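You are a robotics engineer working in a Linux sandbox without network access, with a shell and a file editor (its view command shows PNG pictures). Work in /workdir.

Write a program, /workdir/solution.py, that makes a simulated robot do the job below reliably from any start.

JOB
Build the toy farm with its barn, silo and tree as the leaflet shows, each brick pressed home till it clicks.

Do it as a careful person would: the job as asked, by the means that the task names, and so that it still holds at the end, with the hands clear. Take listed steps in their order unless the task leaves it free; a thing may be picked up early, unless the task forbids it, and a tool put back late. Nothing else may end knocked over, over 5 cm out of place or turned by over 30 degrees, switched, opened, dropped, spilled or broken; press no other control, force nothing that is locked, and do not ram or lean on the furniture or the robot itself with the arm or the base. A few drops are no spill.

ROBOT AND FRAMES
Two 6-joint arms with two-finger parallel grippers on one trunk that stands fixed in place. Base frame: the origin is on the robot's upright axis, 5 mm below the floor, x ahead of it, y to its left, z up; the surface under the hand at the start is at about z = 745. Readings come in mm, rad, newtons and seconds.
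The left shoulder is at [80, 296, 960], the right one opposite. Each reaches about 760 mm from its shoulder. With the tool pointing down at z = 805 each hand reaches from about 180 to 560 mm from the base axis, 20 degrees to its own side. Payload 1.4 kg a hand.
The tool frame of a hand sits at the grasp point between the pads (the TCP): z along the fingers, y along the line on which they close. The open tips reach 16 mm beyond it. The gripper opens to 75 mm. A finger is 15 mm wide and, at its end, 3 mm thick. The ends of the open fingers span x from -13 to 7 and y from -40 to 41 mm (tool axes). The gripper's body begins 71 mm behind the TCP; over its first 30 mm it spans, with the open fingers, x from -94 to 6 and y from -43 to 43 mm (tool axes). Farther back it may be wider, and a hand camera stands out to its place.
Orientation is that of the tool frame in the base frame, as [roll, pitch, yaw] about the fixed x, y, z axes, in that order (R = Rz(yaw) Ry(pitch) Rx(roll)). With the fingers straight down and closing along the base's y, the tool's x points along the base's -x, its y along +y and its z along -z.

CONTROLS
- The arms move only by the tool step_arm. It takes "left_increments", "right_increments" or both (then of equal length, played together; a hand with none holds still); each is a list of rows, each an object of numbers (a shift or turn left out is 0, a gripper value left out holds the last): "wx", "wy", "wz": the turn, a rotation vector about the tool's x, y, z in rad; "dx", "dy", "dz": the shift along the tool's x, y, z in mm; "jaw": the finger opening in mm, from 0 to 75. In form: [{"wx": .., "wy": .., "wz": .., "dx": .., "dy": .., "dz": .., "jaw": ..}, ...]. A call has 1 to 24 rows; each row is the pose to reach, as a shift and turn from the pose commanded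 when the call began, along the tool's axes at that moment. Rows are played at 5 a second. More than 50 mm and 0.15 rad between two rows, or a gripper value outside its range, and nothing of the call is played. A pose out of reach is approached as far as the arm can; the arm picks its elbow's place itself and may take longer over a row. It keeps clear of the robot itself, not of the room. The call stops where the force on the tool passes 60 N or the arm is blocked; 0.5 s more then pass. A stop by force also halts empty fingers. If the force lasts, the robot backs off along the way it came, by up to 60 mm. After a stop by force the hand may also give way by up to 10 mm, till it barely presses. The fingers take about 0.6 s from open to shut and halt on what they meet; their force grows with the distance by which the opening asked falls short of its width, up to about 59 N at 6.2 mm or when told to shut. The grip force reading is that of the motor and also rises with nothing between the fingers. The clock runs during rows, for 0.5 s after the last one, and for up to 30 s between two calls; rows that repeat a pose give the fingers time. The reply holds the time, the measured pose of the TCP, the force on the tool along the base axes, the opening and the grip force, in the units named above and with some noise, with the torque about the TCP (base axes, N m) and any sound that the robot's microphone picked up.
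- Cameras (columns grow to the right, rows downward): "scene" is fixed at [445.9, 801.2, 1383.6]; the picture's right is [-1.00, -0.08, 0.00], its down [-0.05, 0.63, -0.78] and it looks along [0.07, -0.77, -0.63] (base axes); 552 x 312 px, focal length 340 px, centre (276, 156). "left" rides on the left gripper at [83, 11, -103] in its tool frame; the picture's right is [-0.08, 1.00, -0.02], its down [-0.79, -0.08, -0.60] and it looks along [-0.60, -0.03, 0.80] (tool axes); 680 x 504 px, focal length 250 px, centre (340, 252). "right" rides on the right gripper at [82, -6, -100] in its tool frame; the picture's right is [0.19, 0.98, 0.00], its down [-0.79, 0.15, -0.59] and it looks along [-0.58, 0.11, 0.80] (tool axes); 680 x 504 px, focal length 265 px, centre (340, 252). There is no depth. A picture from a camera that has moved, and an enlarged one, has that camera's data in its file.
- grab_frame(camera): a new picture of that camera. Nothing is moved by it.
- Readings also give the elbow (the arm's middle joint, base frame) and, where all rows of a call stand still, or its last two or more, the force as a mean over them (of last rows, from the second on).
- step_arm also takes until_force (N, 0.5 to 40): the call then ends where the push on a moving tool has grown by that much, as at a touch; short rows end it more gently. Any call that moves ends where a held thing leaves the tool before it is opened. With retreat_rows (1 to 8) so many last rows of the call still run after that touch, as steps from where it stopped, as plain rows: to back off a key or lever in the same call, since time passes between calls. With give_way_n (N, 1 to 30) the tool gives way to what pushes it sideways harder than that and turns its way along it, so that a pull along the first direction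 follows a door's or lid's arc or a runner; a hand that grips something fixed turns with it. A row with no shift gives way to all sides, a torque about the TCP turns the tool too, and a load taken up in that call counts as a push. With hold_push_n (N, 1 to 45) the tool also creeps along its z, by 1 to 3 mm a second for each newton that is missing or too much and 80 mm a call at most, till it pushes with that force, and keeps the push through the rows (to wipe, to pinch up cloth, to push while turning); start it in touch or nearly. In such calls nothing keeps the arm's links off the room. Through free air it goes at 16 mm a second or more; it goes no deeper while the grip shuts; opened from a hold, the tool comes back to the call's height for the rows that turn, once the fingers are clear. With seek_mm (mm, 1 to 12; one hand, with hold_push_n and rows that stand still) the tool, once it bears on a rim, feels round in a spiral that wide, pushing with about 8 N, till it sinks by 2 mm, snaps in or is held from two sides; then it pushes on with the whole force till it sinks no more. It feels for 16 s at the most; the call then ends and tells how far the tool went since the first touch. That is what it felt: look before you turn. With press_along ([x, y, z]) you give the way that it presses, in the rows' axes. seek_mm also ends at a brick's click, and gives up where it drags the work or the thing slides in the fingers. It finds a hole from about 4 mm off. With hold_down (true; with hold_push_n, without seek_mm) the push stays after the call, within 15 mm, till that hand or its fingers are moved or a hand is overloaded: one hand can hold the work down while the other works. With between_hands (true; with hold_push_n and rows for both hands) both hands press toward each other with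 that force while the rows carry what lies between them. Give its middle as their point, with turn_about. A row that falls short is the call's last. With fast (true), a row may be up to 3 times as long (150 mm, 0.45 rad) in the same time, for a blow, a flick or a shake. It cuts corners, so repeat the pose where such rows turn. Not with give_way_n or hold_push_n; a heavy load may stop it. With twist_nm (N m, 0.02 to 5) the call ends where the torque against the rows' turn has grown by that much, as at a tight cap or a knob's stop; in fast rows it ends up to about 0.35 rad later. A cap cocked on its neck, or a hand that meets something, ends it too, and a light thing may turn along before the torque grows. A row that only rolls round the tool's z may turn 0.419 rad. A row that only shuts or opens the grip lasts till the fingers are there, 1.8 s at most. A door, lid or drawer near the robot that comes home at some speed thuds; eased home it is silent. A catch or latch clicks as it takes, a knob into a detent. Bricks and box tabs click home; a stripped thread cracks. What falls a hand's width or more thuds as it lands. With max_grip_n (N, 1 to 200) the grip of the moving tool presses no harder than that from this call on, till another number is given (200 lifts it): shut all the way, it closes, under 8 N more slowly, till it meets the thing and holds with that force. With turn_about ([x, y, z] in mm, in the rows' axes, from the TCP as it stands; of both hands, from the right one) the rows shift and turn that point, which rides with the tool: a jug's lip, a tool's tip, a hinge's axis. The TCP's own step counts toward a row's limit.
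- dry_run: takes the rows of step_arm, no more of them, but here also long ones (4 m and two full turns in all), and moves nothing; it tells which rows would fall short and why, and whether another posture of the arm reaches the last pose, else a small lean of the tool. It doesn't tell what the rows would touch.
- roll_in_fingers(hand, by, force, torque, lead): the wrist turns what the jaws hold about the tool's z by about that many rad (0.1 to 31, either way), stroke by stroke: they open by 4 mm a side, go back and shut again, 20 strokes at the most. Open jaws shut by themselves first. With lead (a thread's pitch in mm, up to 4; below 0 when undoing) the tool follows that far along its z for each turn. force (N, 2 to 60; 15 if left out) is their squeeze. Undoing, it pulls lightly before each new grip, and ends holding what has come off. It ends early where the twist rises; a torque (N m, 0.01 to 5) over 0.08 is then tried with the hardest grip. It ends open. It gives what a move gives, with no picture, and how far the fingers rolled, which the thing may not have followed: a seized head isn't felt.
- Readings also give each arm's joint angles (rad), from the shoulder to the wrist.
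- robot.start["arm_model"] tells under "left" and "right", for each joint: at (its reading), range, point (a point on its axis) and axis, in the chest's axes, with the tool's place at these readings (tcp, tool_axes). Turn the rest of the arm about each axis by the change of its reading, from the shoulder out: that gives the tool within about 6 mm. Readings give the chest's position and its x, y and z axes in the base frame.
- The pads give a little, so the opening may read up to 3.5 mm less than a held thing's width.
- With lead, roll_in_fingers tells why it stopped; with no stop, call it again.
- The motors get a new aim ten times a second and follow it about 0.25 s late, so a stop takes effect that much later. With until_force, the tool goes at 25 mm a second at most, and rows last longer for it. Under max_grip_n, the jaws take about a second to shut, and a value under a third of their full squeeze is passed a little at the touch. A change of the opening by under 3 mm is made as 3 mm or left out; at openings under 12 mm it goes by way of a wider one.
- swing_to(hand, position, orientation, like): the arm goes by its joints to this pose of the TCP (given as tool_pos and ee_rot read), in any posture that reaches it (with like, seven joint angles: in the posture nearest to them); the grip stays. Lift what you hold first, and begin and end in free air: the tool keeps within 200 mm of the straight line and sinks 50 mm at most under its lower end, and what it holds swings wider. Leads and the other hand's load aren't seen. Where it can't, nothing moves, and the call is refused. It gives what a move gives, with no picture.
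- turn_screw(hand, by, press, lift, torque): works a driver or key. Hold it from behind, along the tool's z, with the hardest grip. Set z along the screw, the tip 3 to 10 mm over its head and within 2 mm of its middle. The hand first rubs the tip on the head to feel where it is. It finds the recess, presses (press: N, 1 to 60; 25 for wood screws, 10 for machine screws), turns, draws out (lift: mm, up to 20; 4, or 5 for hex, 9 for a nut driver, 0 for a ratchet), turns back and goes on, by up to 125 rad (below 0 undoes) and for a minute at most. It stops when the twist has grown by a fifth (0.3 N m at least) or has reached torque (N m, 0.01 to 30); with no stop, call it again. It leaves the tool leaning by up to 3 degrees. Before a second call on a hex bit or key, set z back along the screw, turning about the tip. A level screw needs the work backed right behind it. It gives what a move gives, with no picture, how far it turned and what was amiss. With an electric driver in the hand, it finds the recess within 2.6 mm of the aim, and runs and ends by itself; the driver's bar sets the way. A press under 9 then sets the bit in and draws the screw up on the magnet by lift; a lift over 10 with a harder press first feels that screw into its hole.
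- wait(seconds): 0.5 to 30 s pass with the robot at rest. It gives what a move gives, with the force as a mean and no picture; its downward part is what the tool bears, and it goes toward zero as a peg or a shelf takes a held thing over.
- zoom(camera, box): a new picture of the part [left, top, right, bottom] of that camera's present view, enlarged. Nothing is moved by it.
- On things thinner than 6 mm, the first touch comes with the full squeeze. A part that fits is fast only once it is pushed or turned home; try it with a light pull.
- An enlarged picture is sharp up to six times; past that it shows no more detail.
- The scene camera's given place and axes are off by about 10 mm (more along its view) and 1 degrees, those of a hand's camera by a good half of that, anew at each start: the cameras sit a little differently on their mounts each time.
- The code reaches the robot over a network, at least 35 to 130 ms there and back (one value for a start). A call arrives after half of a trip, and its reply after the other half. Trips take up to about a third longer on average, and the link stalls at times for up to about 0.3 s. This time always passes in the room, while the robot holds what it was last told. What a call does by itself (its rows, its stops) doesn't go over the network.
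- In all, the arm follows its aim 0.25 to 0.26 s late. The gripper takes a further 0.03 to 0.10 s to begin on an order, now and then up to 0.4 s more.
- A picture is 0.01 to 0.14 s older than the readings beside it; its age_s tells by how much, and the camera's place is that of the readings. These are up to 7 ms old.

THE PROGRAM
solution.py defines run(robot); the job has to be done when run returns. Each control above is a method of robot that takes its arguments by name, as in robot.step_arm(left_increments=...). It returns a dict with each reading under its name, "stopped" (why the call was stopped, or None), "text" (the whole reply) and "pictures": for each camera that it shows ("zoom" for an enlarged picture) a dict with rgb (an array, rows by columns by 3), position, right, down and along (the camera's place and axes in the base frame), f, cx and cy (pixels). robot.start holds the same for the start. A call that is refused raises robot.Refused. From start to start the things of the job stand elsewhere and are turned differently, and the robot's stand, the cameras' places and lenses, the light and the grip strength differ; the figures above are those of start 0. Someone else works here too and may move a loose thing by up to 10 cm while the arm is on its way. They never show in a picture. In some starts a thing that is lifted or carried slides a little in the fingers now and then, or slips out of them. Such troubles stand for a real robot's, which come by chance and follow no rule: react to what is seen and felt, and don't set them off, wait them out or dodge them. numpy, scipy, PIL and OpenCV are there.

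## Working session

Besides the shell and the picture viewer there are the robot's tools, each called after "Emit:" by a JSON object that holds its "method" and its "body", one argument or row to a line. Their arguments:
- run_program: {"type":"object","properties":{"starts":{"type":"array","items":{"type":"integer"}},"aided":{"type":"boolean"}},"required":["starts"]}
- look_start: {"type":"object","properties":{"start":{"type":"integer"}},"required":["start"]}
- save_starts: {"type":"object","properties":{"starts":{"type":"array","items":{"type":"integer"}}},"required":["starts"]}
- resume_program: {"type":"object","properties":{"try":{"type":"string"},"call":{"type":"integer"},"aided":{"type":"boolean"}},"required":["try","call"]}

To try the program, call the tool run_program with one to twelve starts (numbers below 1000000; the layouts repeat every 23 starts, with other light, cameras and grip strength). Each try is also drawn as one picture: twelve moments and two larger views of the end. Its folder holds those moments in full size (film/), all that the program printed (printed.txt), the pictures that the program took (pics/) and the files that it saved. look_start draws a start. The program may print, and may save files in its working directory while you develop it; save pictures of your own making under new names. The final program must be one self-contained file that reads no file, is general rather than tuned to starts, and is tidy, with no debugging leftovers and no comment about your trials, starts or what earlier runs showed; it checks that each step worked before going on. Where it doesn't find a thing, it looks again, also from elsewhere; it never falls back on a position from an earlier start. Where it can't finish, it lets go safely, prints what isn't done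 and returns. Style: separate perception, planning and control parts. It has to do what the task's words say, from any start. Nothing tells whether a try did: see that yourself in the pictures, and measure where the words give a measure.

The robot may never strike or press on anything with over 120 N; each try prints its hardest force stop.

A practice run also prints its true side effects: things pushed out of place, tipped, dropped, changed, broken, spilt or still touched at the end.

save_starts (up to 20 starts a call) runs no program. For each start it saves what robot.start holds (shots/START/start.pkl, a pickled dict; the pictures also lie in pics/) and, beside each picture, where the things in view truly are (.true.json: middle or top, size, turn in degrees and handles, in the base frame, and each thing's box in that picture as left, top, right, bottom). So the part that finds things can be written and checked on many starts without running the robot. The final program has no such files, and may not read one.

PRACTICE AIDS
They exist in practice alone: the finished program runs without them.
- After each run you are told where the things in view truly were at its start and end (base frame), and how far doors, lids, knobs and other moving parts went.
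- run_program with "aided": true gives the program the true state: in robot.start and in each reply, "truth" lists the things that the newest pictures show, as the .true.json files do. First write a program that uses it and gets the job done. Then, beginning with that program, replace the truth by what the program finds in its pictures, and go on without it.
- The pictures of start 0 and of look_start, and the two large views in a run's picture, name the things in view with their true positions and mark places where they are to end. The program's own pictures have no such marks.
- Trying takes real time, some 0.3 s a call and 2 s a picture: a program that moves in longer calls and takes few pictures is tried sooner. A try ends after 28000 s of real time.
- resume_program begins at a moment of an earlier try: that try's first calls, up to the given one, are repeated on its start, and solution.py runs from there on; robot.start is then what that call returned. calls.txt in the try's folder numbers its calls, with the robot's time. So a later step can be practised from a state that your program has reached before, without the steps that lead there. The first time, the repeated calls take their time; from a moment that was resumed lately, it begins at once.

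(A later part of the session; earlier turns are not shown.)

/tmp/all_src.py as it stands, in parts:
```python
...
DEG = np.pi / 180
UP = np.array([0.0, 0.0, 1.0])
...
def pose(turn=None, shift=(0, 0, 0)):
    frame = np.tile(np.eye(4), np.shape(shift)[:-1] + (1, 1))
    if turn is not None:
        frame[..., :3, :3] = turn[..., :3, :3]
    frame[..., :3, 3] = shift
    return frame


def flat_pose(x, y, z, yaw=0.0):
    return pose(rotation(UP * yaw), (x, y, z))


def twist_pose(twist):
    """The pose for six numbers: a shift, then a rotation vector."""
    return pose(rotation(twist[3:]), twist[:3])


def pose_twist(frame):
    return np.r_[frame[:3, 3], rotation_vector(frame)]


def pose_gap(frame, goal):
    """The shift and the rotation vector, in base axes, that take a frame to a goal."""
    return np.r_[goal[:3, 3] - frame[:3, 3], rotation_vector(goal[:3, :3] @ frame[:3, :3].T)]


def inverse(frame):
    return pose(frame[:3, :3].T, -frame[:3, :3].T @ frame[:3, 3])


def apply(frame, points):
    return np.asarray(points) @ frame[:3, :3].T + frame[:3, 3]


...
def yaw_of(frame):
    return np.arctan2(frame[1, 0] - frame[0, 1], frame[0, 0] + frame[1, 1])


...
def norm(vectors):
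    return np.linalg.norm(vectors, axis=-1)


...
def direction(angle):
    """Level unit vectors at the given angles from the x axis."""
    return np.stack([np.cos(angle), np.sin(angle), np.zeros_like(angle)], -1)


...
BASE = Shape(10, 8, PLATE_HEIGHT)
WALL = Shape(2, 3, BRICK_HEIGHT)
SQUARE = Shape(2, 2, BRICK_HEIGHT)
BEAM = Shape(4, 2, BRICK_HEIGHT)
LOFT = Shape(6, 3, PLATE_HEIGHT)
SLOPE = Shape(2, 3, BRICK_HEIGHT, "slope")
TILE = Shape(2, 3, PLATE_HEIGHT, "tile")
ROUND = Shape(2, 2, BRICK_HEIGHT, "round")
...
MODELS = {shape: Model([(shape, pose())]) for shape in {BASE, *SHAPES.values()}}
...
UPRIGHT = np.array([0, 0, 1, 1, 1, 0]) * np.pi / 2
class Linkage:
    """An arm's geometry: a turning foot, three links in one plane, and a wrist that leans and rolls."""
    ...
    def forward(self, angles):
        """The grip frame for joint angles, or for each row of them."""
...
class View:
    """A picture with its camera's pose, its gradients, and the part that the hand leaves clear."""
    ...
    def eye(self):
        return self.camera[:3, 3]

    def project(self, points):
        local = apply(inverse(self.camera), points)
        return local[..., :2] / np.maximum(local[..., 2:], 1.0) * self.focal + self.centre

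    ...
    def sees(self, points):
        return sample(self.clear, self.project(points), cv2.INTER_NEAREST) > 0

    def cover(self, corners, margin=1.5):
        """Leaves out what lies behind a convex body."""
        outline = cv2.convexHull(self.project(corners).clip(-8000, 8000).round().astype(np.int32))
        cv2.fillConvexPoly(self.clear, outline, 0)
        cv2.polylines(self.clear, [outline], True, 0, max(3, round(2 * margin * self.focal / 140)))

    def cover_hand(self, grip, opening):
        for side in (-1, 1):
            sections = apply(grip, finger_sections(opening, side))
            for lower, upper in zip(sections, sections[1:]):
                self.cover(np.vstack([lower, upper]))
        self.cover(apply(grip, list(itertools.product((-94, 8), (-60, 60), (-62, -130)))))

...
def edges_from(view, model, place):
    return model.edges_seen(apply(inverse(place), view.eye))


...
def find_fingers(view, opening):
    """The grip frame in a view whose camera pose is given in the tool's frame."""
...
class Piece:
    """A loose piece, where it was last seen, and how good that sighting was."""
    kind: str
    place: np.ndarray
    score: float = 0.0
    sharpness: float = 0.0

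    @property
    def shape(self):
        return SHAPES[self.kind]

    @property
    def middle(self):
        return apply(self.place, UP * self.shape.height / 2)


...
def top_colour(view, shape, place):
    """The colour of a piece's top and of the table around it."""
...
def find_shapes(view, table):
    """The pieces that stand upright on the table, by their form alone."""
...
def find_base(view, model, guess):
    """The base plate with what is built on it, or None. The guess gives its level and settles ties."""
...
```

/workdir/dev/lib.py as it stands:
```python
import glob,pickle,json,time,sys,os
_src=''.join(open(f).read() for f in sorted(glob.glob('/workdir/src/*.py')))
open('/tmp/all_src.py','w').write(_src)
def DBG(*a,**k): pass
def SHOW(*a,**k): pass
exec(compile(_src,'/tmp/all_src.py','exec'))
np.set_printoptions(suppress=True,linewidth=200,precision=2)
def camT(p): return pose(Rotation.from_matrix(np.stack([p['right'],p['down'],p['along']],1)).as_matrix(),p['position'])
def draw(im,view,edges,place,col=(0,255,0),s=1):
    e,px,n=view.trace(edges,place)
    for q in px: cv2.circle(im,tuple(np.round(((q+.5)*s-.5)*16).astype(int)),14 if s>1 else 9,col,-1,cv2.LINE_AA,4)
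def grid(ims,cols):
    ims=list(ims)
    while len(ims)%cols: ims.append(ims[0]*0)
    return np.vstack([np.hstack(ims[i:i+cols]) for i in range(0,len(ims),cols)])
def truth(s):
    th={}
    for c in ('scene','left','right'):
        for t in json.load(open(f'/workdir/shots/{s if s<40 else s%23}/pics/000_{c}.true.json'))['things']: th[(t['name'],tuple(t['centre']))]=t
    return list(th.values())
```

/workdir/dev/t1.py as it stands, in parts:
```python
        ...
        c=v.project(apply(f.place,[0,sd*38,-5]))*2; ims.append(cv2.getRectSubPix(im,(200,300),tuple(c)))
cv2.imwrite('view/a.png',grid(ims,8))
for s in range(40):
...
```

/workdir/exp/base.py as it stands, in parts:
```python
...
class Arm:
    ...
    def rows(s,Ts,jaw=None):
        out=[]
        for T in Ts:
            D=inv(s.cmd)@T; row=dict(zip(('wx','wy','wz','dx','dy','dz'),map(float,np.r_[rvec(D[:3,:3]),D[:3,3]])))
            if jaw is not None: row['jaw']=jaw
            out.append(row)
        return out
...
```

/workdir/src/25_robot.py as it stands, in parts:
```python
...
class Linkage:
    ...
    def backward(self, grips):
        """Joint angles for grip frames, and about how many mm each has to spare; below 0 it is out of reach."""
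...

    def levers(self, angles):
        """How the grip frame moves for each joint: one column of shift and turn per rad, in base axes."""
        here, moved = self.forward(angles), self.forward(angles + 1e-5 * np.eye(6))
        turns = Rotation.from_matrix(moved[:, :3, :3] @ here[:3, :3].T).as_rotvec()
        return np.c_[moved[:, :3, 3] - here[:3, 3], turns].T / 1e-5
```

Emit:
{"method": "run_program", "body": {
  "starts": [2,12,14],
  "aided": true
}}

```text
start 2: the program ran to its end; ended at 139 s after 127 calls; force stops 0; side effects: none; picture: runs/011_start2/film.png
truly, at the start (base frame, mm): beige base plate middle [400.0, -65.0, 736.0], turned -93.0 degrees; red two-by-three brick middle [366.0, 349.0, 742.0], turned -18.0 degrees; red two-by-three brick middle [532.0, -119.0, 742.0], turned 120.0 degrees; yellow two-by-two brick middle [304.0, -387.0, 742.0], turned 93.0 degrees; red two-by-three brick middle [464.0, 166.0, 742.0], turned -11.0 degrees; red two-by-three brick middle [306.0, -312.0, 742.0], turned -19.0 degrees; white three-by-six building plate middle [280.0, -79.0, 736.0], turned -97.0 degrees; red two-by-three brick middle [500.0, -320.0, 742.0], turned -66.0 degrees; grey two-by-three sloped brick middle [451.0, 62.0, 742.0], turned -126.0 degrees; grey two-by-three sloped brick middle [402.0, -201.0, 742.0], turned -109.0 degrees; grey two-by-three sloped brick middle [708.0, 336.0, 742.0], turned 45.0 degrees; grey two-by-three sloped brick middle [506.0, 333.0, 742.0], turned 57.0 degrees; white two-by-three building tile middle [677.0, 400.0, 733.0], turned 119.0 degrees; blue round brick middle [575.0, 14.0, 742.0], turned 26.0 degrees; white round brick middle [386.0, 147.0, 742.0], turned -12.0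 degrees; blue round brick middle [305.0, -181.0, 742.0], turned -33.0 degrees
truly, at the end (base frame, mm): beige base plate middle [400.0, -65.0, 736.0], turned -93.0 degrees; red two-by-three brick middle [366.0, 349.0, 742.0], turned -18.0 degrees; red two-by-three brick middle [532.0, -119.0, 742.0], turned 120.0 degrees; yellow two-by-two brick middle [304.0, -387.0, 742.0], turned 93.0 degrees; red two-by-three brick middle [464.0, 166.0, 742.0], turned -11.0 degrees; red two-by-three brick middle [306.0, -312.0, 742.0], turned -19.0 degrees; white three-by-six building plate middle [280.0, -79.0, 736.0], turned -97.0 degrees; red two-by-three brick middle [500.0, -320.0, 742.0], turned -66.0 degrees; grey two-by-three sloped brick middle [451.0, 62.0, 742.0], turned -126.0 degrees; grey two-by-three sloped brick middle [402.0, -201.0, 742.0], turned -109.0 degrees; grey two-by-three sloped brick middle [708.0, 336.0, 742.0], turned 45.0 degrees; grey two-by-three sloped brick middle [506.0, 333.0, 742.0], turned 57.0 degrees; white two-by-three building tile middle [677.0, 400.0, 733.0], turned 119.0 degrees; blue round brick middle [575.0, 14.0, 742.0], turned 26.0 degrees; white round brick middle [386.0, 147.0, 742.0], turned -12.0 degrees; blue round brick middle [305.0, -181.0, 742.0], turned -33.0 degrees

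start 12: the program ran to its end; ended at 140 s after 127 calls; force stops 0; side effects: none; picture: runs/011_start12/film.png
truly, at the start (base frame, mm): beige base plate middle [391.0, -2.0, 741.0], turned 18.0 degrees; red two-by-three brick middle [531.0, -186.0, 747.0], turned 60.0 degrees; red two-by-three brick middle [559.0, 120.0, 747.0], turned -118.0 degrees; yellow two-by-two brick middle [581.0, -13.0, 747.0], turned -26.0 degrees; red two-by-three brick middle [364.0, 144.0, 747.0], turned -77.0 degrees; red two-by-three brick middle [256.0, 425.0, 747.0], turned -63.0 degrees; white three-by-six building plate middle [412.0, 374.0, 741.0], turned -86.0 degrees; red two-by-three brick middle [604.0, 477.0, 747.0], turned -25.0 degrees; grey two-by-three sloped brick middle [437.0, -332.0, 747.0], turned 96.0 degrees; grey two-by-three sloped brick middle [302.0, 528.0, 747.0], turned 107.0 degrees; grey two-by-three sloped brick middle [581.0, -133.0, 747.0], turned 61.0 degrees; grey two-by-three sloped brick middle [430.0, -241.0, 747.0], turned 45.0 degrees; white two-by-three building tile middle [557.0, 279.0, 739.0], turned 35.0 degrees; blue round brick middle [418.0, 498.0, 747.0], turned 176.0 degrees; white round brick middle [575.0, 181.0, 747.0], turned -38.0 degrees; blue round brick middle [505.0, 31.0, 747.0], turned 23.0 degrees
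truly, at the end (base frame, mm): beige base plate middle [391.0, -2.0, 741.0], turned 18.0 degrees; red two-by-three brick middle [531.0, -186.0, 747.0], turned 60.0 degrees; red two-by-three brick middle [559.0, 120.0, 747.0], turned -118.0 degrees; yellow two-by-two brick middle [581.0, -13.0, 747.0], turned -26.0 degrees; red two-by-three brick middle [364.0, 144.0, 747.0], turned -77.0 degrees; red two-by-three brick middle [256.0, 425.0, 747.0], turned -63.0 degrees; white three-by-six building plate middle [412.0, 374.0, 741.0], turned -86.0 degrees; red two-by-three brick middle [604.0, 477.0, 747.0], turned -25.0 degrees; grey two-by-three sloped brick middle [437.0, -332.0, 747.0], turned 96.0 degrees; grey two-by-three sloped brick middle [302.0, 528.0, 747.0], turned 107.0 degrees; grey two-by-three sloped brick middle [581.0, -133.0, 747.0], turned 61.0 degrees; grey two-by-three sloped brick middle [430.0, -241.0, 747.0], turned 45.0 degrees; white two-by-three building tile middle [557.0, 279.0, 739.0], turned 35.0 degrees; blue round brick middle [418.0, 498.0, 747.0], turned 176.0 degrees; white round brick middle [575.0, 181.0, 747.0], turned -38.0 degrees; blue round brick middle [505.0, 31.0, 747.0], turned 23.0 degrees

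start 14: the program ran to its end; ended at 132 s after 126 calls; force stops 0; side effects: none; picture: runs/011_start14/film.png
truly, at the start (base frame, mm): beige base plate middle [405.0, -33.0, 744.0], turned -159.0 degrees; red two-by-three brick middle [330.0, -448.0, 750.0], turned 153.0 degrees; red two-by-three brick middle [563.0, 26.0, 750.0], turned -34.0 degrees; yellow two-by-two brick middle [551.0, -497.0, 750.0], turned 141.0 degrees; red two-by-three brick middle [567.0, -37.0, 750.0], turned -43.0 degrees; red two-by-three brick middle [493.0, 269.0, 750.0], turned 106.0 degrees; white three-by-six building plate middle [376.0, 151.0, 744.0], turned -74.0 degrees; red two-by-three brick middle [511.0, -295.0, 750.0], turned 2.0 degrees; grey two-by-three sloped brick middle [442.0, -518.0, 750.0], turned 134.0 degrees; grey two-by-three sloped brick middle [701.0, 338.0, 750.0], turned 115.0 degrees; grey two-by-three sloped brick middle [471.0, -191.0, 750.0], turned -64.0 degrees; grey two-by-three sloped brick middle [568.0, 228.0, 750.0], turned 47.0 degrees; white two-by-three building tile middle [687.0, 213.0, 742.0], turned 136.0 degrees; blue round brick middle [509.0, -382.0, 750.0], turned 155.0 degrees; white round brick middle [615.0, 63.0, 750.0], turned -91.0 degrees; blue round brick middle [550.0, 120.0, 750.0], turned -154.0 degrees
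truly, at the end (base frame, mm): beige base plate middle [405.0, -33.0, 744.0], turned -159.0 degrees; red two-by-three brick middle [330.0, -448.0, 750.0], turned 153.0 degrees; red two-by-three brick middle [563.0, 26.0, 750.0], turned -34.0 degrees; yellow two-by-two brick middle [551.0, -497.0, 750.0], turned 141.0 degrees; red two-by-three brick middle [567.0, -37.0, 750.0], turned -43.0 degrees; red two-by-three brick middle [493.0, 269.0, 750.0], turned 106.0 degrees; white three-by-six building plate middle [376.0, 151.0, 744.0], turned -74.0 degrees; red two-by-three brick middle [511.0, -295.0, 750.0], turned 2.0 degrees; grey two-by-three sloped brick middle [442.0, -518.0, 750.0], turned 134.0 degrees; grey two-by-three sloped brick middle [701.0, 338.0, 750.0], turned 115.0 degrees; grey two-by-three sloped brick middle [471.0, -191.0, 750.0], turned -64.0 degrees; grey two-by-three sloped brick middle [568.0, 228.0, 750.0], turned 47.0 degrees; white two-by-three building tile middle [687.0, 213.0, 742.0], turned 136.0 degrees; blue round brick middle [509.0, -382.0, 750.0], turned 155.0 degrees; white round brick middle [615.0, 63.0, 750.0], turned -91.0 degrees; blue round brick middle [550.0, 120.0, 750.0], turned -154.0 degrees
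```

```bash
cd /workdir && cat >> dev/lib.py <<'EOF'
def load(run):
    d=glob.glob(f'/workdir/runs/{run}')[-1]; L=pickle.load(open(d+'/log.pkl','rb'))
    for e in L:
        if e['tag']=='pic': e['file']=glob.glob(f"{d}/pics/{e['call']:03d}_*.png")[0]
    return L
def mkview(e,camera=None,grip=None):
    p=dict(e['pic'],rgb=cv2.imread(e['file'])[...,::-1]); v=View(p,e['camera']); v.cover_hand(e['grip'],e['opening']); v.bgr=cv2.imread(e['file'])
    if camera is not None: v.camera=camera
    return v
def TW(T):
    t = pose_twist(T) if np.ndim(T) == 2 else np.array(T)
    return np.r_[t[:3], t[3:] / DEG]
EOF
cat > dev/a6.py <<'EOF'
exec(open('dev/lib.py').read())
out={}
for s in (2,12,14):
    L=load(f'011_start{s}'); st=L[0]['start']; b=st['truth'][0]; guess=flat_pose(*b['centre'][:2],b['centre'][2]-5.3,b['yaw']*DEG)
    for side in('left','right'):
        m=[e for e in L if e['tag']=='mount' and e['side']==side][0]; print(s,side,'mount',round(m['fit'],2),TW(m['place']))
        P=[e for e in L if e['tag']=='pic' and e['side']==side]; rows=[]
        for e in P[7:]:
            v=mkview(e); f=find_base(v,MODELS[BASE],guess)
            if f is None: print('miss',e['call']); continue
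            rows.append((e['q'],e['slack'],inverse(e['grip'])@f.place,f.outline,f.studs,f.share))
        out[s,side]=(st,guess,rows,m['mount'],P[:7]); print(np.array([r[3:] for r in rows]).min(0))
pickle.dump(out,open('/tmp/cal.pkl','wb'))
EOF
python dev/a6.py; grep -h fine runs/011_start14/trace.txt | head -16; grep -h TEXT runs/011_*/trace.txt | cut -c1-200; grep -h err runs/011_start2/trace.txt | tail -12
```

```text
[40 43s] fine [ 1.9 -1.1  1.8 -0.1 -0.1 -0.1]
[41 44s] fine [-0.2 -0.5  1.3  0.1 -0.1 -0. ]
[43 45s] fine [ 0.4 -0.2  0.1 -0.3  0.   0.1]
[44 46s] fine [ 0.3 -1.4  0.5 -0.2 -0.1 -0.1]
[46 46s] fine [-0.9  0.8  0.2  0.1  0.   0.3]
[47 47s] fine [ 0.   0.4  0.3 -0.1 -0.   0. ]
[49 48s] fine [ 0.1  1.9 -0.1  0.1  0.   0.1]
[50 49s] fine [-1.  -0.2 -0.  -0.1  0.1  0.1]
[52 50s] fine [ 0.9  1.2 -1.6  0.2  0.  -0.2]
[53 50s] fine [-0.1 -0.2 -0.  -0.1  0.   0.2]
[55 51s] fine [-1.2  1.9  0.5  0.1 -0.1 -0.2]
[56 52s] fine [-0.  -0.8  1.6 -0.2 -0.4 -0. ]
[58 53s] fine [-2.6  0.1 -1.   0.2  0.4 -0.1]
[59 53s] fine [ 0.9 -0.2 -0.  -0.  -0.3  0.1]
[61 54s] fine [-0.3  0.1  2.5 -0.1 -0.4 -0.1]
[62 55s] fine [-0.1  1.5  2.2 -0.1 -0.2  0.1]
[78 79s] right err [-0.6 -1.4  0.9 -0.1  0.2 -0.2] [ 5.2 14.5  7.   7.   6.   7.1] [-1.1 -2.8  0.9 -1.8  0.2 -0.7]
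[80 82s] right err [-1.8  1.7  0.8  0.1 -0.1  0.2] [ 5.2 13.9  6.4  6.6  6.   7.4] [-1.1 -4.   2.2 -2.5  0.2 -0.2]
[83 89s] right err [-0.2 -0.4 -0.4 -0.2  0.  -0. ] [ 5.2 13.8  6.5  6.6  5.8  7.2] [-1.1 -3.9  2.4 -2.4  0.7  0.1]
[85 92s] right err [-0.8  1.3  0.4  0.  -0.   0.1] [ 5.2 13.7  6.6  6.6  5.8  7.4] [-1.1 -4.   2.2 -2.4  0.7  0.5]
[87 94s] right err [ 0.6 -0.  -0.9  0.   0.1  0.2] [ 5.2 13.2  6.2  6.6  5.5  6.9] [-1.1 -2.9  1.4 -2.4  0.1 -0.5]
[89 97s] right err [-1.5  1.4 -1.   0.   0.3  0.3] [ 4.8 13.5  6.2  6.8  5.9  7.1] [-0.2 -2.3  1.4 -1.9 -0.6 -0.9]
[91 100s] right err [ 0.3 -0.6 -0.3 -0.   0.2 -0. ] [ 5.  13.   5.6  6.3  5.9  7.3] [-0.7 -1.4  0.3 -0.8 -0.8 -1.2]
[94 107s] right err [-0.1  1.4  0.9  0.1  0.1 -0. ] [ 5.  13.   4.9  5.8  5.6  7.6] [-0.7 -1.4 -1.2  0.3 -1.4 -0.6]
[97 114s] right err [ 0.2 -0.5  0.4  0.  -0.1 -0.2] [ 4.9 12.8  4.8  5.8  5.6  7.2] [-0.9 -1.9 -0.7  0.3 -1.4  0.1]
[99 120s] right err [ 1.6  1.4  0.1  0.1 -0.2 -0.1] [ 4.8 13.4  5.7  6.1  5.7  7.6] [-0.7 -0.6 -2.7  0.8 -1.6  1. ]
[101 122s] right err [-1.5 -0.3 -3.7 -0.3  0.2  0. ] [ 5.3 12.9  6.7  7.   5.7  7.3] [ 0.2  0.4 -0.7 -1.2 -1.6  1.6]
[127 139s] right err [-3.3  0.   0.8  0.2  0.2 -0.4] [ 6.4 10.9  7.2  7.4  5.3  7.1] [-1.  -0.2 -3.5 -0.1 -2.4  0.7]Traceback (most recent call last):
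  File "/workdir/dev/a6.py", line 4, in <module>
    L=load(f'011_start{s}'); st=L[0]['start']; b=st['truth'][0]; guess=flat_pose(*b['centre'][:2],b['centre'][2]-5.3,b['yaw']*DEG)
  File "<string>", line 24, in load
IndexError: list index out of range
```

```bash
cd /workdir && ls runs/011_start2/pics | tr '\n' ' ' | cut -c1-900; head -20 runs/011_start2/calls.txt; python -c "
import pickle;L=pickle.load(open('runs/011_start2/log.pkl','rb'));print([e['call'] for e in L if e['tag']=='pic'])"; df -h /workdir; du -sh runs
```

```text
000_left.json 000_left.png 000_right.json 000_right.png 000_scene.json 000_scene.png 007_zoom.json 007_zoom.png 008_zoom.json 008_zoom.png 012_zoom.json 012_zoom.png 013_zoom.json 013_zoom.png 014_zoom.json 014_zoom.png 016_zoom.json 016_zoom.png 017_zoom.json 017_zoom.png 020_zoom.json 020_zoom.png 022_zoom.json 022_zoom.png 024_zoom.json 024_zoom.png 027_zoom.json 027_zoom.png 029_zoom.json 029_zoom.png 031_zoom.json 031_zoom.png 034_zoom.json 034_zoom.png 036_zoom.json 036_zoom.png 039_zoom.json 039_zoom.png 041_zoom.json 041_zoom.png 044_zoom.json 044_zoom.png 046_zoom.json 046_zoom.png 049_zoom.json 049_zoom.png 053_zoom.json 053_zoom.png 056_zoom.json 056_zoom.png 059_zoom.json 059_zoom.png 063_zoom.json 063_zoom.png 066_zoom.json 066_zoom.png 069_zoom.json 069_zoom.png 072_zoom.json 072_zoom.png 077_zoom.json 077_zoom.png 078_zoom.json 078_zoom.png 081_zoom.json 081_zoom.png 082_z
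1 0.8 s swing_to
2 1.6 s swing_to
3 4.0 s step_arm
4 6.0 s step_arm
5 8.4 s step_arm
6 8.5 s zoom
7 8.6 s zoom
8 10.4 s step_arm
9 11.2 s step_arm
10 11.3 s zoom
11 11.6 s zoom
12 11.7 s zoom
13 13.3 s step_arm
14 13.4 s zoom
15 13.5 s zoom
16 16.5 s step_arm
17 16.5 s zoom
18 19.5 s step_arm
19 19.6 s zoom
20 21.0 s step_arm
[6, 7, 10, 11, 12, 14, 15, 17, 19, 21, 23, 25, 27, 29, 31, 33, 35, 37, 39, 42, 45, 48, 51, 54, 57, 60, 63, 66, 67, 70, 71, 72, 74, 75, 77, 79, 81, 84, 86, 88, 90, 92, 95, 98, 100, 102, 105, 108, 111, 114, 117, 120, 123, 126]
Filesystem      Size  Used Avail Use% Mounted on
/dev/vda        252G  2.1G   80G   3% /
538M	runs
```

```bash
cd /workdir && python - <<'EOF'
s=open('dev/lib.py').read()
s=s.replace('''    for e in L:
        if e['tag']=='pic': e['file']=glob.glob(f"{d}/pics/{e['call']:03d}_*.png")[0]
''','''    F=sorted(glob.glob(d+'/pics/*.png'),key=lambda f:int(f.split('/')[-1].split('_')[0]))[3:]; P=[e for e in L if e['tag']=='pic']
    if len(F)!=len(P): print('picture count differs',len(F),len(P))
    for e,f in zip(P,F): e['file']=f
''')
open('dev/lib.py','w').write(s)
EOF
python dev/a6.py
```

```text
2 left mount 0.94 [-2.64 -2.36 11.54 -0.21 -0.35  0.52]
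[0.64 0.48 0.88]
2 right mount 0.89 [ 2.07  0.17 17.56 -0.17  0.09  0.11]
[0.71 0.58 0.86]
12 left mount 0.88 [-10.62   3.69  18.33   0.55  -0.03  -0.06]
[0.73 0.66 0.82]
12 right mount 0.84 [ 8.56 -0.25 10.   -0.06  0.4  -0.03]
[0.84 0.53 0.89]
14 left mount 0.92 [-0.89 -1.06 11.65  0.08  0.41  0.  ]
[0.71 0.77 0.82]
14 right mount 0.9 [ 5.63  3.56  9.77 -0.14 -0.1  -0.24]
[0.81 0.7  0.79]
```

```bash
cd /workdir && cat > dev/a7.py <<'EOF'
exec(open('dev/lib.py').read())
np.set_printoptions(precision=1)
D=pickle.load(open('/tmp/cal.pkl','rb'))
def loads(k,q):
    c=(q-UPRIGHT)*k.senses; p=np.cumsum(c[1:4]); l=(np.exp(-1j*p)*k.links).real
    G=k.forward(q); out=direction(c[0]); com=apply(G,[-44,0,-120])-apply(G,[-44,0,-182]); h=com@out
    return np.array([0,(l[0]*2.2+l[1]*1.5+l[2]+h)/500,(l[1]*1.5+l[2]+h)/400,(l[2]+h)/100,(com@direction(c[0]+np.pi/2))/100*k.senses[4],0])
def model(k,x,q,s):
    return twist_pose(x[18:24]*[1,1,1,0,0,0])@pose(None,k.foot)@twist_pose(x[18:24]*[0,0,0,1,1,0])@pose(None,-k.foot)@k.forward(q+x[:6]+x[6:12]*s+x[12:18]*loads(k,q))@twist_pose(x[24:30])
for (s,side),(st,guess,rows,mount,_) in D.items():
    k=Linkage(st,side); print('---',s,side)
    for name,pr in (('off',[.05]*6+[0]*6+[0]*6+[0]*6+[0]*6),('+slack',[.05]*6+[.005]*6+[0]*6+[0]*6+[0]*6),('+mount',[.05]*6+[.005]*6+[0]*6+[0]*6+[2]*3+[.012]*3),('+sag',[.05]*6+[.005]*6+[.02]*6+[0]*6+[2]*3+[.012]*3),('+base',[.05]*6+[.005]*6+[.02]*6+[0]*3+[.02]*3+[10]*3+[.05]*3)):
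        pr=np.array(pr); act=np.flatnonzero(pr)
        def res(y,raw=False):
            x=np.zeros(30); x[act]=y[4:]*pr[act]; P=guess@flat_pose(*y[:4])
            r=np.array([pose_gap(P,model(k,x,q,sl)@rel) for q,sl,rel,*_ in rows])
            if raw: return x,r
            return np.r_[(r/([.4]*3+[.002]*3)).ravel(),y[4:]]
        y=least_squares(res,np.zeros(4+len(act))).x; x,r=res(y,True)
        print(name,'rms',TW(r.std(0)).round(2).tolist(),'plate',y[:3],round(y[3]/DEG,1),end=' ')
        print(*(('off',x[:6]/DEG,'slack',x[6:12]*1e3,'sag',x[13:17]*1e3,'base',x[21:23]/DEG,'mount',TW(x[24:30])) if name in('+sag','+base') else ()))
EOF
python dev/a7.py
```

```text
--- 2 left
off rms [0.96, 1.02, 1.45, 0.13, 0.16, 0.16] plate [ 4.8  8.4 -7.2] -0.8 
+slack rms [0.78, 0.72, 1.39, 0.11, 0.12, 0.11] plate [ 5.6  8.5 -7.6] -0.9 
+mount rms [0.4, 0.63, 1.27, 0.16, 0.14, 0.11] plate [ 5.3  8.7 -0.5] -0.5 
+sag rms [0.34, 0.5, 0.97, 0.12, 0.1, 0.12] plate [3.8 6.8 0.8] -0.6 off [-0.  -1.9  3.9 -2.9 -1.3  0.5] slack [-2.2 -0.3 -0.2 -0.2 -0.7 -0.5] sag [ 15.  -62.   31.7 -26.8] base [0. 0.] mount [ 0.  -0.3  0.3 -0.2 -0.1  0. ]
+base rms [0.2, 0.23, 0.18, 0.09, 0.06, 0.06] plate [ 6.1  8.  -5. ] -0.8 off [ 0.  -0.2  1.4 -3.8 -2.   0.3] slack [-2.9 -0.5 -0.1 -0.4 -2.  -0.7] sag [  5.  -11.1  11.7  -7.7] base [ 0.8 -0.8] mount [ 0.4 -0.3 -0.1  0.1 -0.  -0.3]
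--- 2 right
off rms [1.01, 1.0, 0.44, 0.1, 0.16, 0.14] plate [ 1.7 -3.1 -5.6] -0.7 
+slack rms [0.79, 0.56, 0.32, 0.09, 0.14, 0.07] plate [ 1.6 -2.7 -4.2] -0.8 
+mount rms [0.41, 0.44, 0.29, 0.08, 0.13, 0.06] plate [ 1.3 -2.7  0.9] -0.8 
+sag rms [0.32, 0.34, 0.29, 0.06, 0.07, 0.06] plate [ 2.3 -3.9  0.4] -0.7 off [ 0.  -0.8  0.1  0.9  1.7  2.6] slack [-2.8 -0.9 -0.  -0.5 -0.6 -0.2] sag [  6.4   5.7  16.  -13.4] base [0. 0.] mount [ 0.2  0.3 -0.9  0.1  0.   0.1]
+base rms [0.32, 0.33, 0.26, 0.05, 0.07, 0.06] plate [ 2.1 -4.1  0.3] -0.7 off [ 0.  -0.4 -0.   0.9  1.5  1.4] slack [-2.7 -0.9 -0.  -0.5 -0.7 -0.1] sag [  6.8   8.4  15.5 -20.3] base [ 0.  -0.4] mount [ 0.1  1.1 -0.9  0.  -0.   1.3]
--- 12 left
off rms [0.97, 1.12, 0.68, 0.12, 0.1, 0.14] plate [-6.4 10.1 -1.7] 0.3 
+slack rms [0.85, 0.57, 0.47, 0.08, 0.09, 0.06] plate [-5.6  8.6 -0.8] 0.3 
+mount rms [0.41, 0.39, 0.43, 0.1, 0.09, 0.06] plate [-4.8  8.3  2.8] 0.7 
+sag rms [0.34, 0.22, 0.36, 0.09, 0.05, 0.06] plate [-6.3 10.   3.1] 0.7 off [ 0.  -1.2  0.6  2.7  2.9  2.1] slack [-2.6 -1.3  0.2 -0.3 -0.4 -0.6] sag [ 10.9  -6.6  17.1 -13.8] base [0. 0.] mount [ 0.4 -0.4 -0.4 -0.2  0.  -0.1]
+base rms [0.26, 0.2, 0.25, 0.06, 0.04, 0.05] plate [-6.3  8.9  3.1] 0.6 off [ 0.  -0.4  0.   2.7  2.6  1. ] slack [-2.8 -1.3  0.3 -0.4 -1.1 -0.9] sag [  7.4   0.5  11.6 -15. ] base [ 0.1 -0.5] mount [ 0.1 -0.8 -1.  -0.1  0.  -1. ]
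--- 12 right
off rms [0.75, 1.04, 0.83, 0.18, 0.15, 0.13] plate [14.6 -5.7 -1.6] -0.4 
+slack rms [0.67, 0.69, 0.76, 0.13, 0.15, 0.08] plate [15.9 -5.4  0.5] -0.4 
+mount rms [0.48, 0.64, 0.63, 0.1, 0.1, 0.07] plate [14.8 -5.2 -0.8] 0.1 
+sag rms [0.42, 0.6, 0.62, 0.1, 0.08, 0.07] plate [15.1 -5.  -1.9] 0.1 off [ 0.  -0.2 -0.  -3.5  1.1 -0.6] slack [-2.1  0.6  1.2  0.3  0.1 -1.7] sag [ 1.2  0.8 10.6  0.9] base [0. 0.] mount [ 0.3  0.5  0.1 -0.1 -0.3 -0.1]
+base rms [0.28, 0.35, 0.2, 0.06, 0.07, 0.04] plate [14.4 -4.4 -1.8] -0.1 off [ 0.   0.5 -0.3 -3.5  0.4 -0.2] slack [-2.3 -0.4 -0.1 -0.5 -0.3 -1.3] sag [  4.6   5.5   9.6 -21. ] base [-0.1 -1.2] mount [ 0.2 -0.1  0.3 -0.  -0.3 -0.2]
--- 14 left
off rms [0.8, 0.88, 0.81, 0.17, 0.15, 0.12] plate [ 3.1 -3.6 -1.1] -0.1 
+slack rms [0.56, 0.42, 0.58, 0.14, 0.16, 0.08] plate [ 2.8 -2.4 -0.9] -0.2 
+mount rms [0.43, 0.37, 0.49, 0.1, 0.09, 0.08] plate [ 2.8 -3.2  2.1] -0.3 
+sag rms [0.31, 0.39, 0.39, 0.1, 0.09, 0.08] plate [ 3.1 -3.8  2.3] -0.1 off [-0.  -0.9  0.4  1.3  0.7 -0.3] slack [-2.5 -0.8 -0.4 -0.5 -1.7 -0.9] sag [ 7.9 -6.8 13.7 -3.5] base [0. 0.] mount [ 0.3 -0.3 -1.2 -0.  -0.3  0. ]
+base rms [0.3, 0.32, 0.28, 0.06, 0.05, 0.07] plate [ 2.6 -2.8  2.5] -0.2 off [ 0.   0.6 -0.5  1.1  0.5 -0.2] slack [-2.5 -0.7 -0.2 -0.5 -1.3 -1.1] sag [ 3.7  8.2  5.5 -8.9] base [-0.3 -0.9] mount [-0.1  0.1 -2.3  0.1 -0.2  0.2]
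--- 14 right
off rms [0.64, 1.1, 0.7, 0.11, 0.15, 0.14] plate [-9.4 -1.3 -4.3] 0.5 
+slack rms [0.71, 0.83, 0.68, 0.1, 0.13, 0.1] plate [-10.2  -1.3  -4.6] 0.4 
+mount rms [0.57, 0.49, 0.71, 0.09, 0.12, 0.11] plate [-10.1  -1.5  -2.5] 0.3 
+sag rms [0.56, 0.46, 0.66, 0.09, 0.11, 0.1] plate [-9.6 -1.3  0.4] 0.3 off [-0.   0.   1.3 -2.7 -2.  -3.7] slack [-2.5 -0.1  0.4  0.4 -1.  -0.8] sag [  2.4 -24.1   9.3   5.5] base [0. 0.] mount [ 0.6 -0.1 -1.7  0.1  0.1 -0.2]
+base rms [0.27, 0.37, 0.22, 0.05, 0.08, 0.08] plate [-8.8 -2.8  0.3] 0.3 off [-0.   0.4 -0.4 -2.6 -2.8 -1.9] slack [-2.7 -0.4  0.1 -0.2 -1.3 -0.5] sag [  6.2   5.3   6.6 -17.8] base [-0.3 -1.1] mount [ 0.3 -1.4 -1.3  0.1  0.  -1.8]
```

```bash
cd /workdir && python - <<'EOF'
s=open('src/25_robot.py').read()
s=s.replace('''    def levers(self''','''    def loads(self, angles):
        """How hard the arm's own weight turns each joint, about 1 at full stretch."""
        change = (angles - UPRIGHT) * self.senses
        moments = (np.exp(-1j * np.cumsum(change[..., 1:4], -1)) * self.links).real * [2.2, 1.5, 1.8]
        loads = np.zeros(np.shape(angles))
        loads[..., 1:4] = moments @ np.tril(np.ones((3, 3))) / [500, 400, 100]
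        loads[..., 4] = -np.sin(change[..., 4])
        return loads * self.senses

    def levers(self''')
open('src/25_robot.py','w').write(s)
EOF
cat > src/40_calibration.py <<'EOF'
# ======================================================================================
# Perception: where the hands truly are
# ======================================================================================

# What an arm's readings miss, a row each: the pose of its foot, the zeros of its joints,
# their backlash, their sag, and the pose of the hand. First as expected, then its spread.
USUAL_ERRORS = np.array([[0] * 6, [0] * 6, [2.6, 0.7, 0, 0.4, 1.2, 0.8], [0, 5, 5, 10, 9, 0], [0] * 6]) / 1000
ERROR_SPREAD = np.array([[8, 8, 4, 0.014, 0.014, 0], [0.01, 0.012, 0.015, 0.05, 0.05, 0.05], [0.0006] * 6,
                         [0, 0.005, 0.008, 0.006, 0.006, 0], [1, 1, 1.5, 0.007, 0.007, 0.01]])
SIGHTING_NOISE = np.array([0.6] * 3 + [0.003] * 3)


class Calibration:
    """Turns an arm's joint readings into the true grip frame, and back."""

    def __init__(self, linkage):
        self.linkage, self.errors = linkage, USUAL_ERRORS.copy()

    def _foot(self, twist):
        return pose(None, self.linkage.foot) @ twist_pose(twist) @ pose(None, -self.linkage.foot)

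    def grip(self, angles, slack=0.0, errors=None):
        """`slack` tells for each joint, from -1 to 1, which way it last turned."""
        foot, zeros, backlash, sag, hand = self.errors if errors is None else errors
        true = angles + zeros - backlash * slack + sag * self.linkage.loads(angles + zeros)
        return self._foot(foot) @ self.linkage.forward(true) @ twist_pose(hand)

    def angles(self, grips):
        foot, zeros, _, sag, hand = self.errors
        true, spare = self.linkage.backward(inverse(self._foot(foot)) @ grips @ inverse(twist_pose(hand)))
        return true - sag * self.linkage.loads(true) - zeros, spare


class Surveyor:
    """A Kalman filter that learns the arms' errors from sightings of the base plate, which lies level."""

    def __init__(self, calibrations, table):
        self.calibrations = calibrations
        self.plate = np.array([0.0, 0.0, table, 0.0])
        self.covariance = np.diag(np.r_[0, 0, 15, 0, np.tile(ERROR_SPREAD.ravel(), len(calibrations))] ** 2)
        self.plate_may_have_moved()

    @property
    def base(self):
        return flat_pose(*self.plate)

    @property
    def table(self):
        return self.plate[2]

    def plate_may_have_moved(self):
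        self.plate_at_rest = False

    def add(self, calibration, angles, slack, seen):
        """Takes in the plate's pose as seen from the grip frame. Tells whether it could be believed."""
        believed = self.plate_at_rest and self._update(calibration, angles, slack, seen)
        if not believed:
            kept = self.plate.copy(), self.covariance.copy()
            place, loose = calibration.grip(angles, slack) @ seen, [0, 1, 3]
            self.plate[loose] = *place[:2, 3], yaw_of(place)
            self.covariance[loose], self.covariance[:, loose] = 0, 0
            self.covariance[loose, loose] = 1e4, 1e4, 1
            believed = self._update(calibration, angles, slack, seen)
            if not believed:
                self.plate, self.covariance = kept
        self.plate_at_rest |= believed
        return believed

    def _update(self, calibration, angles, slack, seen):
        size = ERROR_SPREAD.size
        own = 4 + self.calibrations.index(calibration) * size + np.arange(size)

        def misfit(state):
            place = calibration.grip(angles, slack, state[own].reshape(-1, 6)) @ seen
            return pose_gap(flat_pose(*state[:4]), place) / SIGHTING_NOISE

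        state = before = np.concatenate([self.plate] + [each.errors.ravel() for each in self.calibrations])
        for _ in range(2):
            missed, slopes = misfit(state), np.zeros((6, len(state)))
            for index in np.r_[:4, own]:
                slopes[:, index] = (misfit(state + 1e-6 * (np.arange(len(state)) == index)) - missed) / 1e-6
            surprise = slopes @ (state - before) - missed
            firmness = np.linalg.inv(slopes @ self.covariance @ slopes.T + np.eye(6))
            gain = self.covariance @ slopes.T @ firmness
            state = before + gain @ surprise
        SHOW('  sighting', surprise @ firmness @ surprise, TW(surprise * SIGHTING_NOISE))  #DBG
        if surprise @ firmness @ surprise > 30:
            return False
        self.covariance = self.covariance - gain @ slopes @ self.covariance
        self.covariance = (self.covariance + self.covariance.T) / 2
        self.plate = state[:4]
        for each, errors in zip(self.calibrations, state[4:].reshape(-1, *ERROR_SPREAD.shape)):
            each.errors = errors
        return True


EOF
cat > dev/t6.py <<'EOF'
exec(open('dev/lib.py').read())
np.set_printoptions(precision=1)
D=pickle.load(open('/tmp/cal.pkl','rb')); N=int(sys.argv[1]); OUT=[]
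for s in (2,12,14):
    st=D[s,'left'][0]; C={a:Calibration(Linkage(st,a)) for a in('left','right')}; S=Surveyor(list(C.values()),745)
    for a in C:
        for q,sl,rel,*_ in D[s,a][2][:N]: assert S.add(C[a],q,sl,rel)
    for a in C:
        r=np.array([pose_gap(S.base,C[a].grip(q,sl)@rel) for q,sl,rel,*_ in D[s,a][2][N:12]]); q=D[s,a][2][0][0]
        print(s,a,'max',TW(abs(r).max(0)),'plate',S.plate[:3]-D[s,a][1][:3,3],abs(C[a].angles(C[a].grip(q))[0]-q).max().round(5))
        for i,e in enumerate(D[s,a][4]):
            if i==2: continue
            e['grip']=C[a].grip(e['q'],e['slack']); e['camera']=e['grip']@D[s,a][3]; OUT.append((s,S.table,S.plate[:3]-D[s,a][1][:3,3],e,S.base))
for s in (0,1,3,17,20,22,25,35):
    st=pickle.load(open(f'shots/{s}/start.pkl','rb')); L=[e for e in pickle.load(open(f'runs/007_start{s}/log.pkl','rb')) if 'pic' in e]
    F=sorted(glob.glob(f'/workdir/runs/007_start{s}/pics/*.png'))[3:]
    for e,f in zip(L,F): e['file']=f
    a=[e for e in L if e['tag']=='plate'][0]['side']; C=Calibration(Linkage(st,a)); S=Surveyor([C],745); b=[t for t in truth(s) if 'base' in t['name']][0]; guess=flat_pose(*b['centre'][:2],b['centre'][2]-5.3,b['yaw']*DEG)
    T=pose(Rotation.from_euler('xyz',st[a+'_ee_rot']).as_matrix(),st[a+'_tool_pos']); p=st['pictures'][a]; v=View(p,inverse(T)@camT(p)); M=inverse(find_fingers(v,75).place)@v.camera
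    for tag in('plate','survey'):
      for e in L:
        if e['side']==a and e['tag']==tag:
            e['grip']=C.grip(e['q']); e['camera']=e['grip']@M; e['opening']=75
            if tag=='plate':
                f=find_base(mkview(e),MODELS[BASE],guess); assert S.add(C,e['q'],0,inverse(e['grip'])@f.place)
            else: del e['pic']['rgb']; OUT.append((s,S.table,S.plate[:3]-guess[:3,3],e,S.base))
pickle.dump(OUT,open('/tmp/survey.pkl','wb')); print(len(OUT))
EOF
python dev/t6.py 4
cat > dev/t7.py <<'EOF'
exec(open('dev/lib.py').read())
np.set_printoptions(precision=1)
NAME={WALL:'wall',SQUARE:'square',BEAM:'beam',LOFT:'loft',SLOPE:'slope',TILE:'tile',ROUND:'round'}
def shape_of(n): return 'base' if 'base' in n else 'round' if 'round' in n else 'slope' if 'slope' in n else 'tile' if 'tile' in n else 'loft' if 'six' in n else 'beam' if 'four' in n else 'wall' if 'three' in n else 'square'
OUT=pickle.load(open('/tmp/survey.pkl','rb')); good=[];other=[];miss=[];t0=time.time();crops=[];COL=[]
def crop(v,p,label,shape=None,place=None):
    im=v.bgr.copy()
    c=v.project(np.array(p,float)); im=cv2.resize(im,None,fx=2,fy=2)
    if shape is not None: draw(im,v,edges_from(v,MODELS[shape],place)[::3],place,s=2)
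    im=cv2.getRectSubPix(im,(220,220),tuple(map(float,c*2))); im=cv2.resize(im,(150,150),interpolation=cv2.INTER_AREA); cv2.putText(im,label,(2,12),0,.4,(0,255,255),1); crops.append(im)
for n,(s,table,off,e,base) in enumerate(OUT):
    v=mkview(e); v.cover(apply(base,np.vstack([BASE.corners,BASE.corners+UP*4]))); found=find_shapes(v,table); th=[t for t in truth(s) if 'base' not in t['name']]; used=set()
    for shape,f in found:
        c=apply(f.place,UP*shape.top/2)-off; d=[norm(c[:2]-t['centre'][:2]) for t in th]; i=int(np.argmin(d))
        if d[i]<20 and shape_of(th[i]['name'])==NAME[shape]: used.add(i); good.append((NAME[shape],f.outline,f.studs,f.share,*(c-th[i]['centre']))); COL.append((s,e['side'],th[i]['name'],NAME[shape],f.score,*top_colour(v,shape,f.place)))
        elif f.score>.3:
            if d[i]<20 or f.score<.5 or NAME[shape] not in('round','beam','square'): crop(v,f.place[:3,3]+UP*10,f'{n} {NAME[shape]} {f.outline:.2f} {f.studs:.2f} {f.share:.1f}',shape,f.place)
            else: COL.append((s,e['side'],'?',NAME[shape],f.score,*top_colour(v,shape,f.place)))
    for i,t in enumerate(th):
        p=np.array(t['centre'])+off
        if i not in used and v.sees(p+direction(np.arange(8)*np.pi/4)*max(t['size'])*.6).all() and norm(p[:2]-v.eye[:2])<1.5*(v.eye[2]-table): crop(v,p,f"{n} MISS {shape_of(t['name'])}")
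print(time.time()-t0,len(good),len(crops))
for k in NAME.values():
    g=np.array([x[1:] for x in good if x[0]==k])
    if len(g): print(k,len(g),'outline',np.percentile(g[:,0],[0,10,50]).round(2).tolist(),'studs',np.percentile(g[:,1],[0,10,50]).round(2).tolist(),'err',g[:,3:].std(0),abs(g[:,3:]).max(0))
cv2.imwrite('view/a.png',grid(crops[:80],10)); pickle.dump(COL,open('/tmp/col.pkl','wb'))
EOF
python dev/t7.py
```

```text
2 left max [1.1 0.9 1.2 0.4 0.1 0.1] plate [ 3.2 -4.3 -2.7] 0.00025
2 right max [1.5 1.8 0.5 0.2 0.2 0.1] plate [ 3.2 -4.3 -2.7] 0.00011
12 left max [1.1 0.5 0.6 0.2 0.1 0.1] plate [2.1 5.2 1.3] 0.00021
12 right max [1.  1.4 0.6 0.2 0.2 0.2] plate [2.1 5.2 1.3] 0.0002
14 left max [1.  0.9 0.6 0.3 0.3 0.1] plate [3.7 4.6 0.1] 0.00016
14 right max [0.8 1.6 1.9 0.3 0.2 0.2] plate [3.7 4.6 0.1] 0.00019
84
26.205878019332886 225 51
wall 70 outline [0.76, 0.83, 0.89] studs [0.46, 0.56, 0.76] err [2.8 2.7 2.1] [9.2 7.4 9.1]
square 15 outline [0.81, 0.82, 0.86] studs [0.64, 0.68, 0.92] err [3.4 2.7 1.6] [10.1  5.1  4.5]
loft 16 outline [0.8, 0.88, 0.94] studs [0.43, 0.56, 0.78] err [1.8 1.9 1.9] [3.7 4.3 6.3]
slope 61 outline [0.55, 0.65, 0.77] studs [0.52, 0.62, 0.79] err [2.7 2.8 3. ] [8.5 6.3 9.3]
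tile 13 outline [0.84, 0.85, 0.91] studs [0.84, 0.85, 0.91] err [1.7 1.4 2.1] [3.8 5.4 6.3]
round 50 outline [0.7, 0.82, 0.85] studs [0.4, 0.57, 0.74] err [3.6 4.9 2.7] [12.6 14.9 10.7]
```

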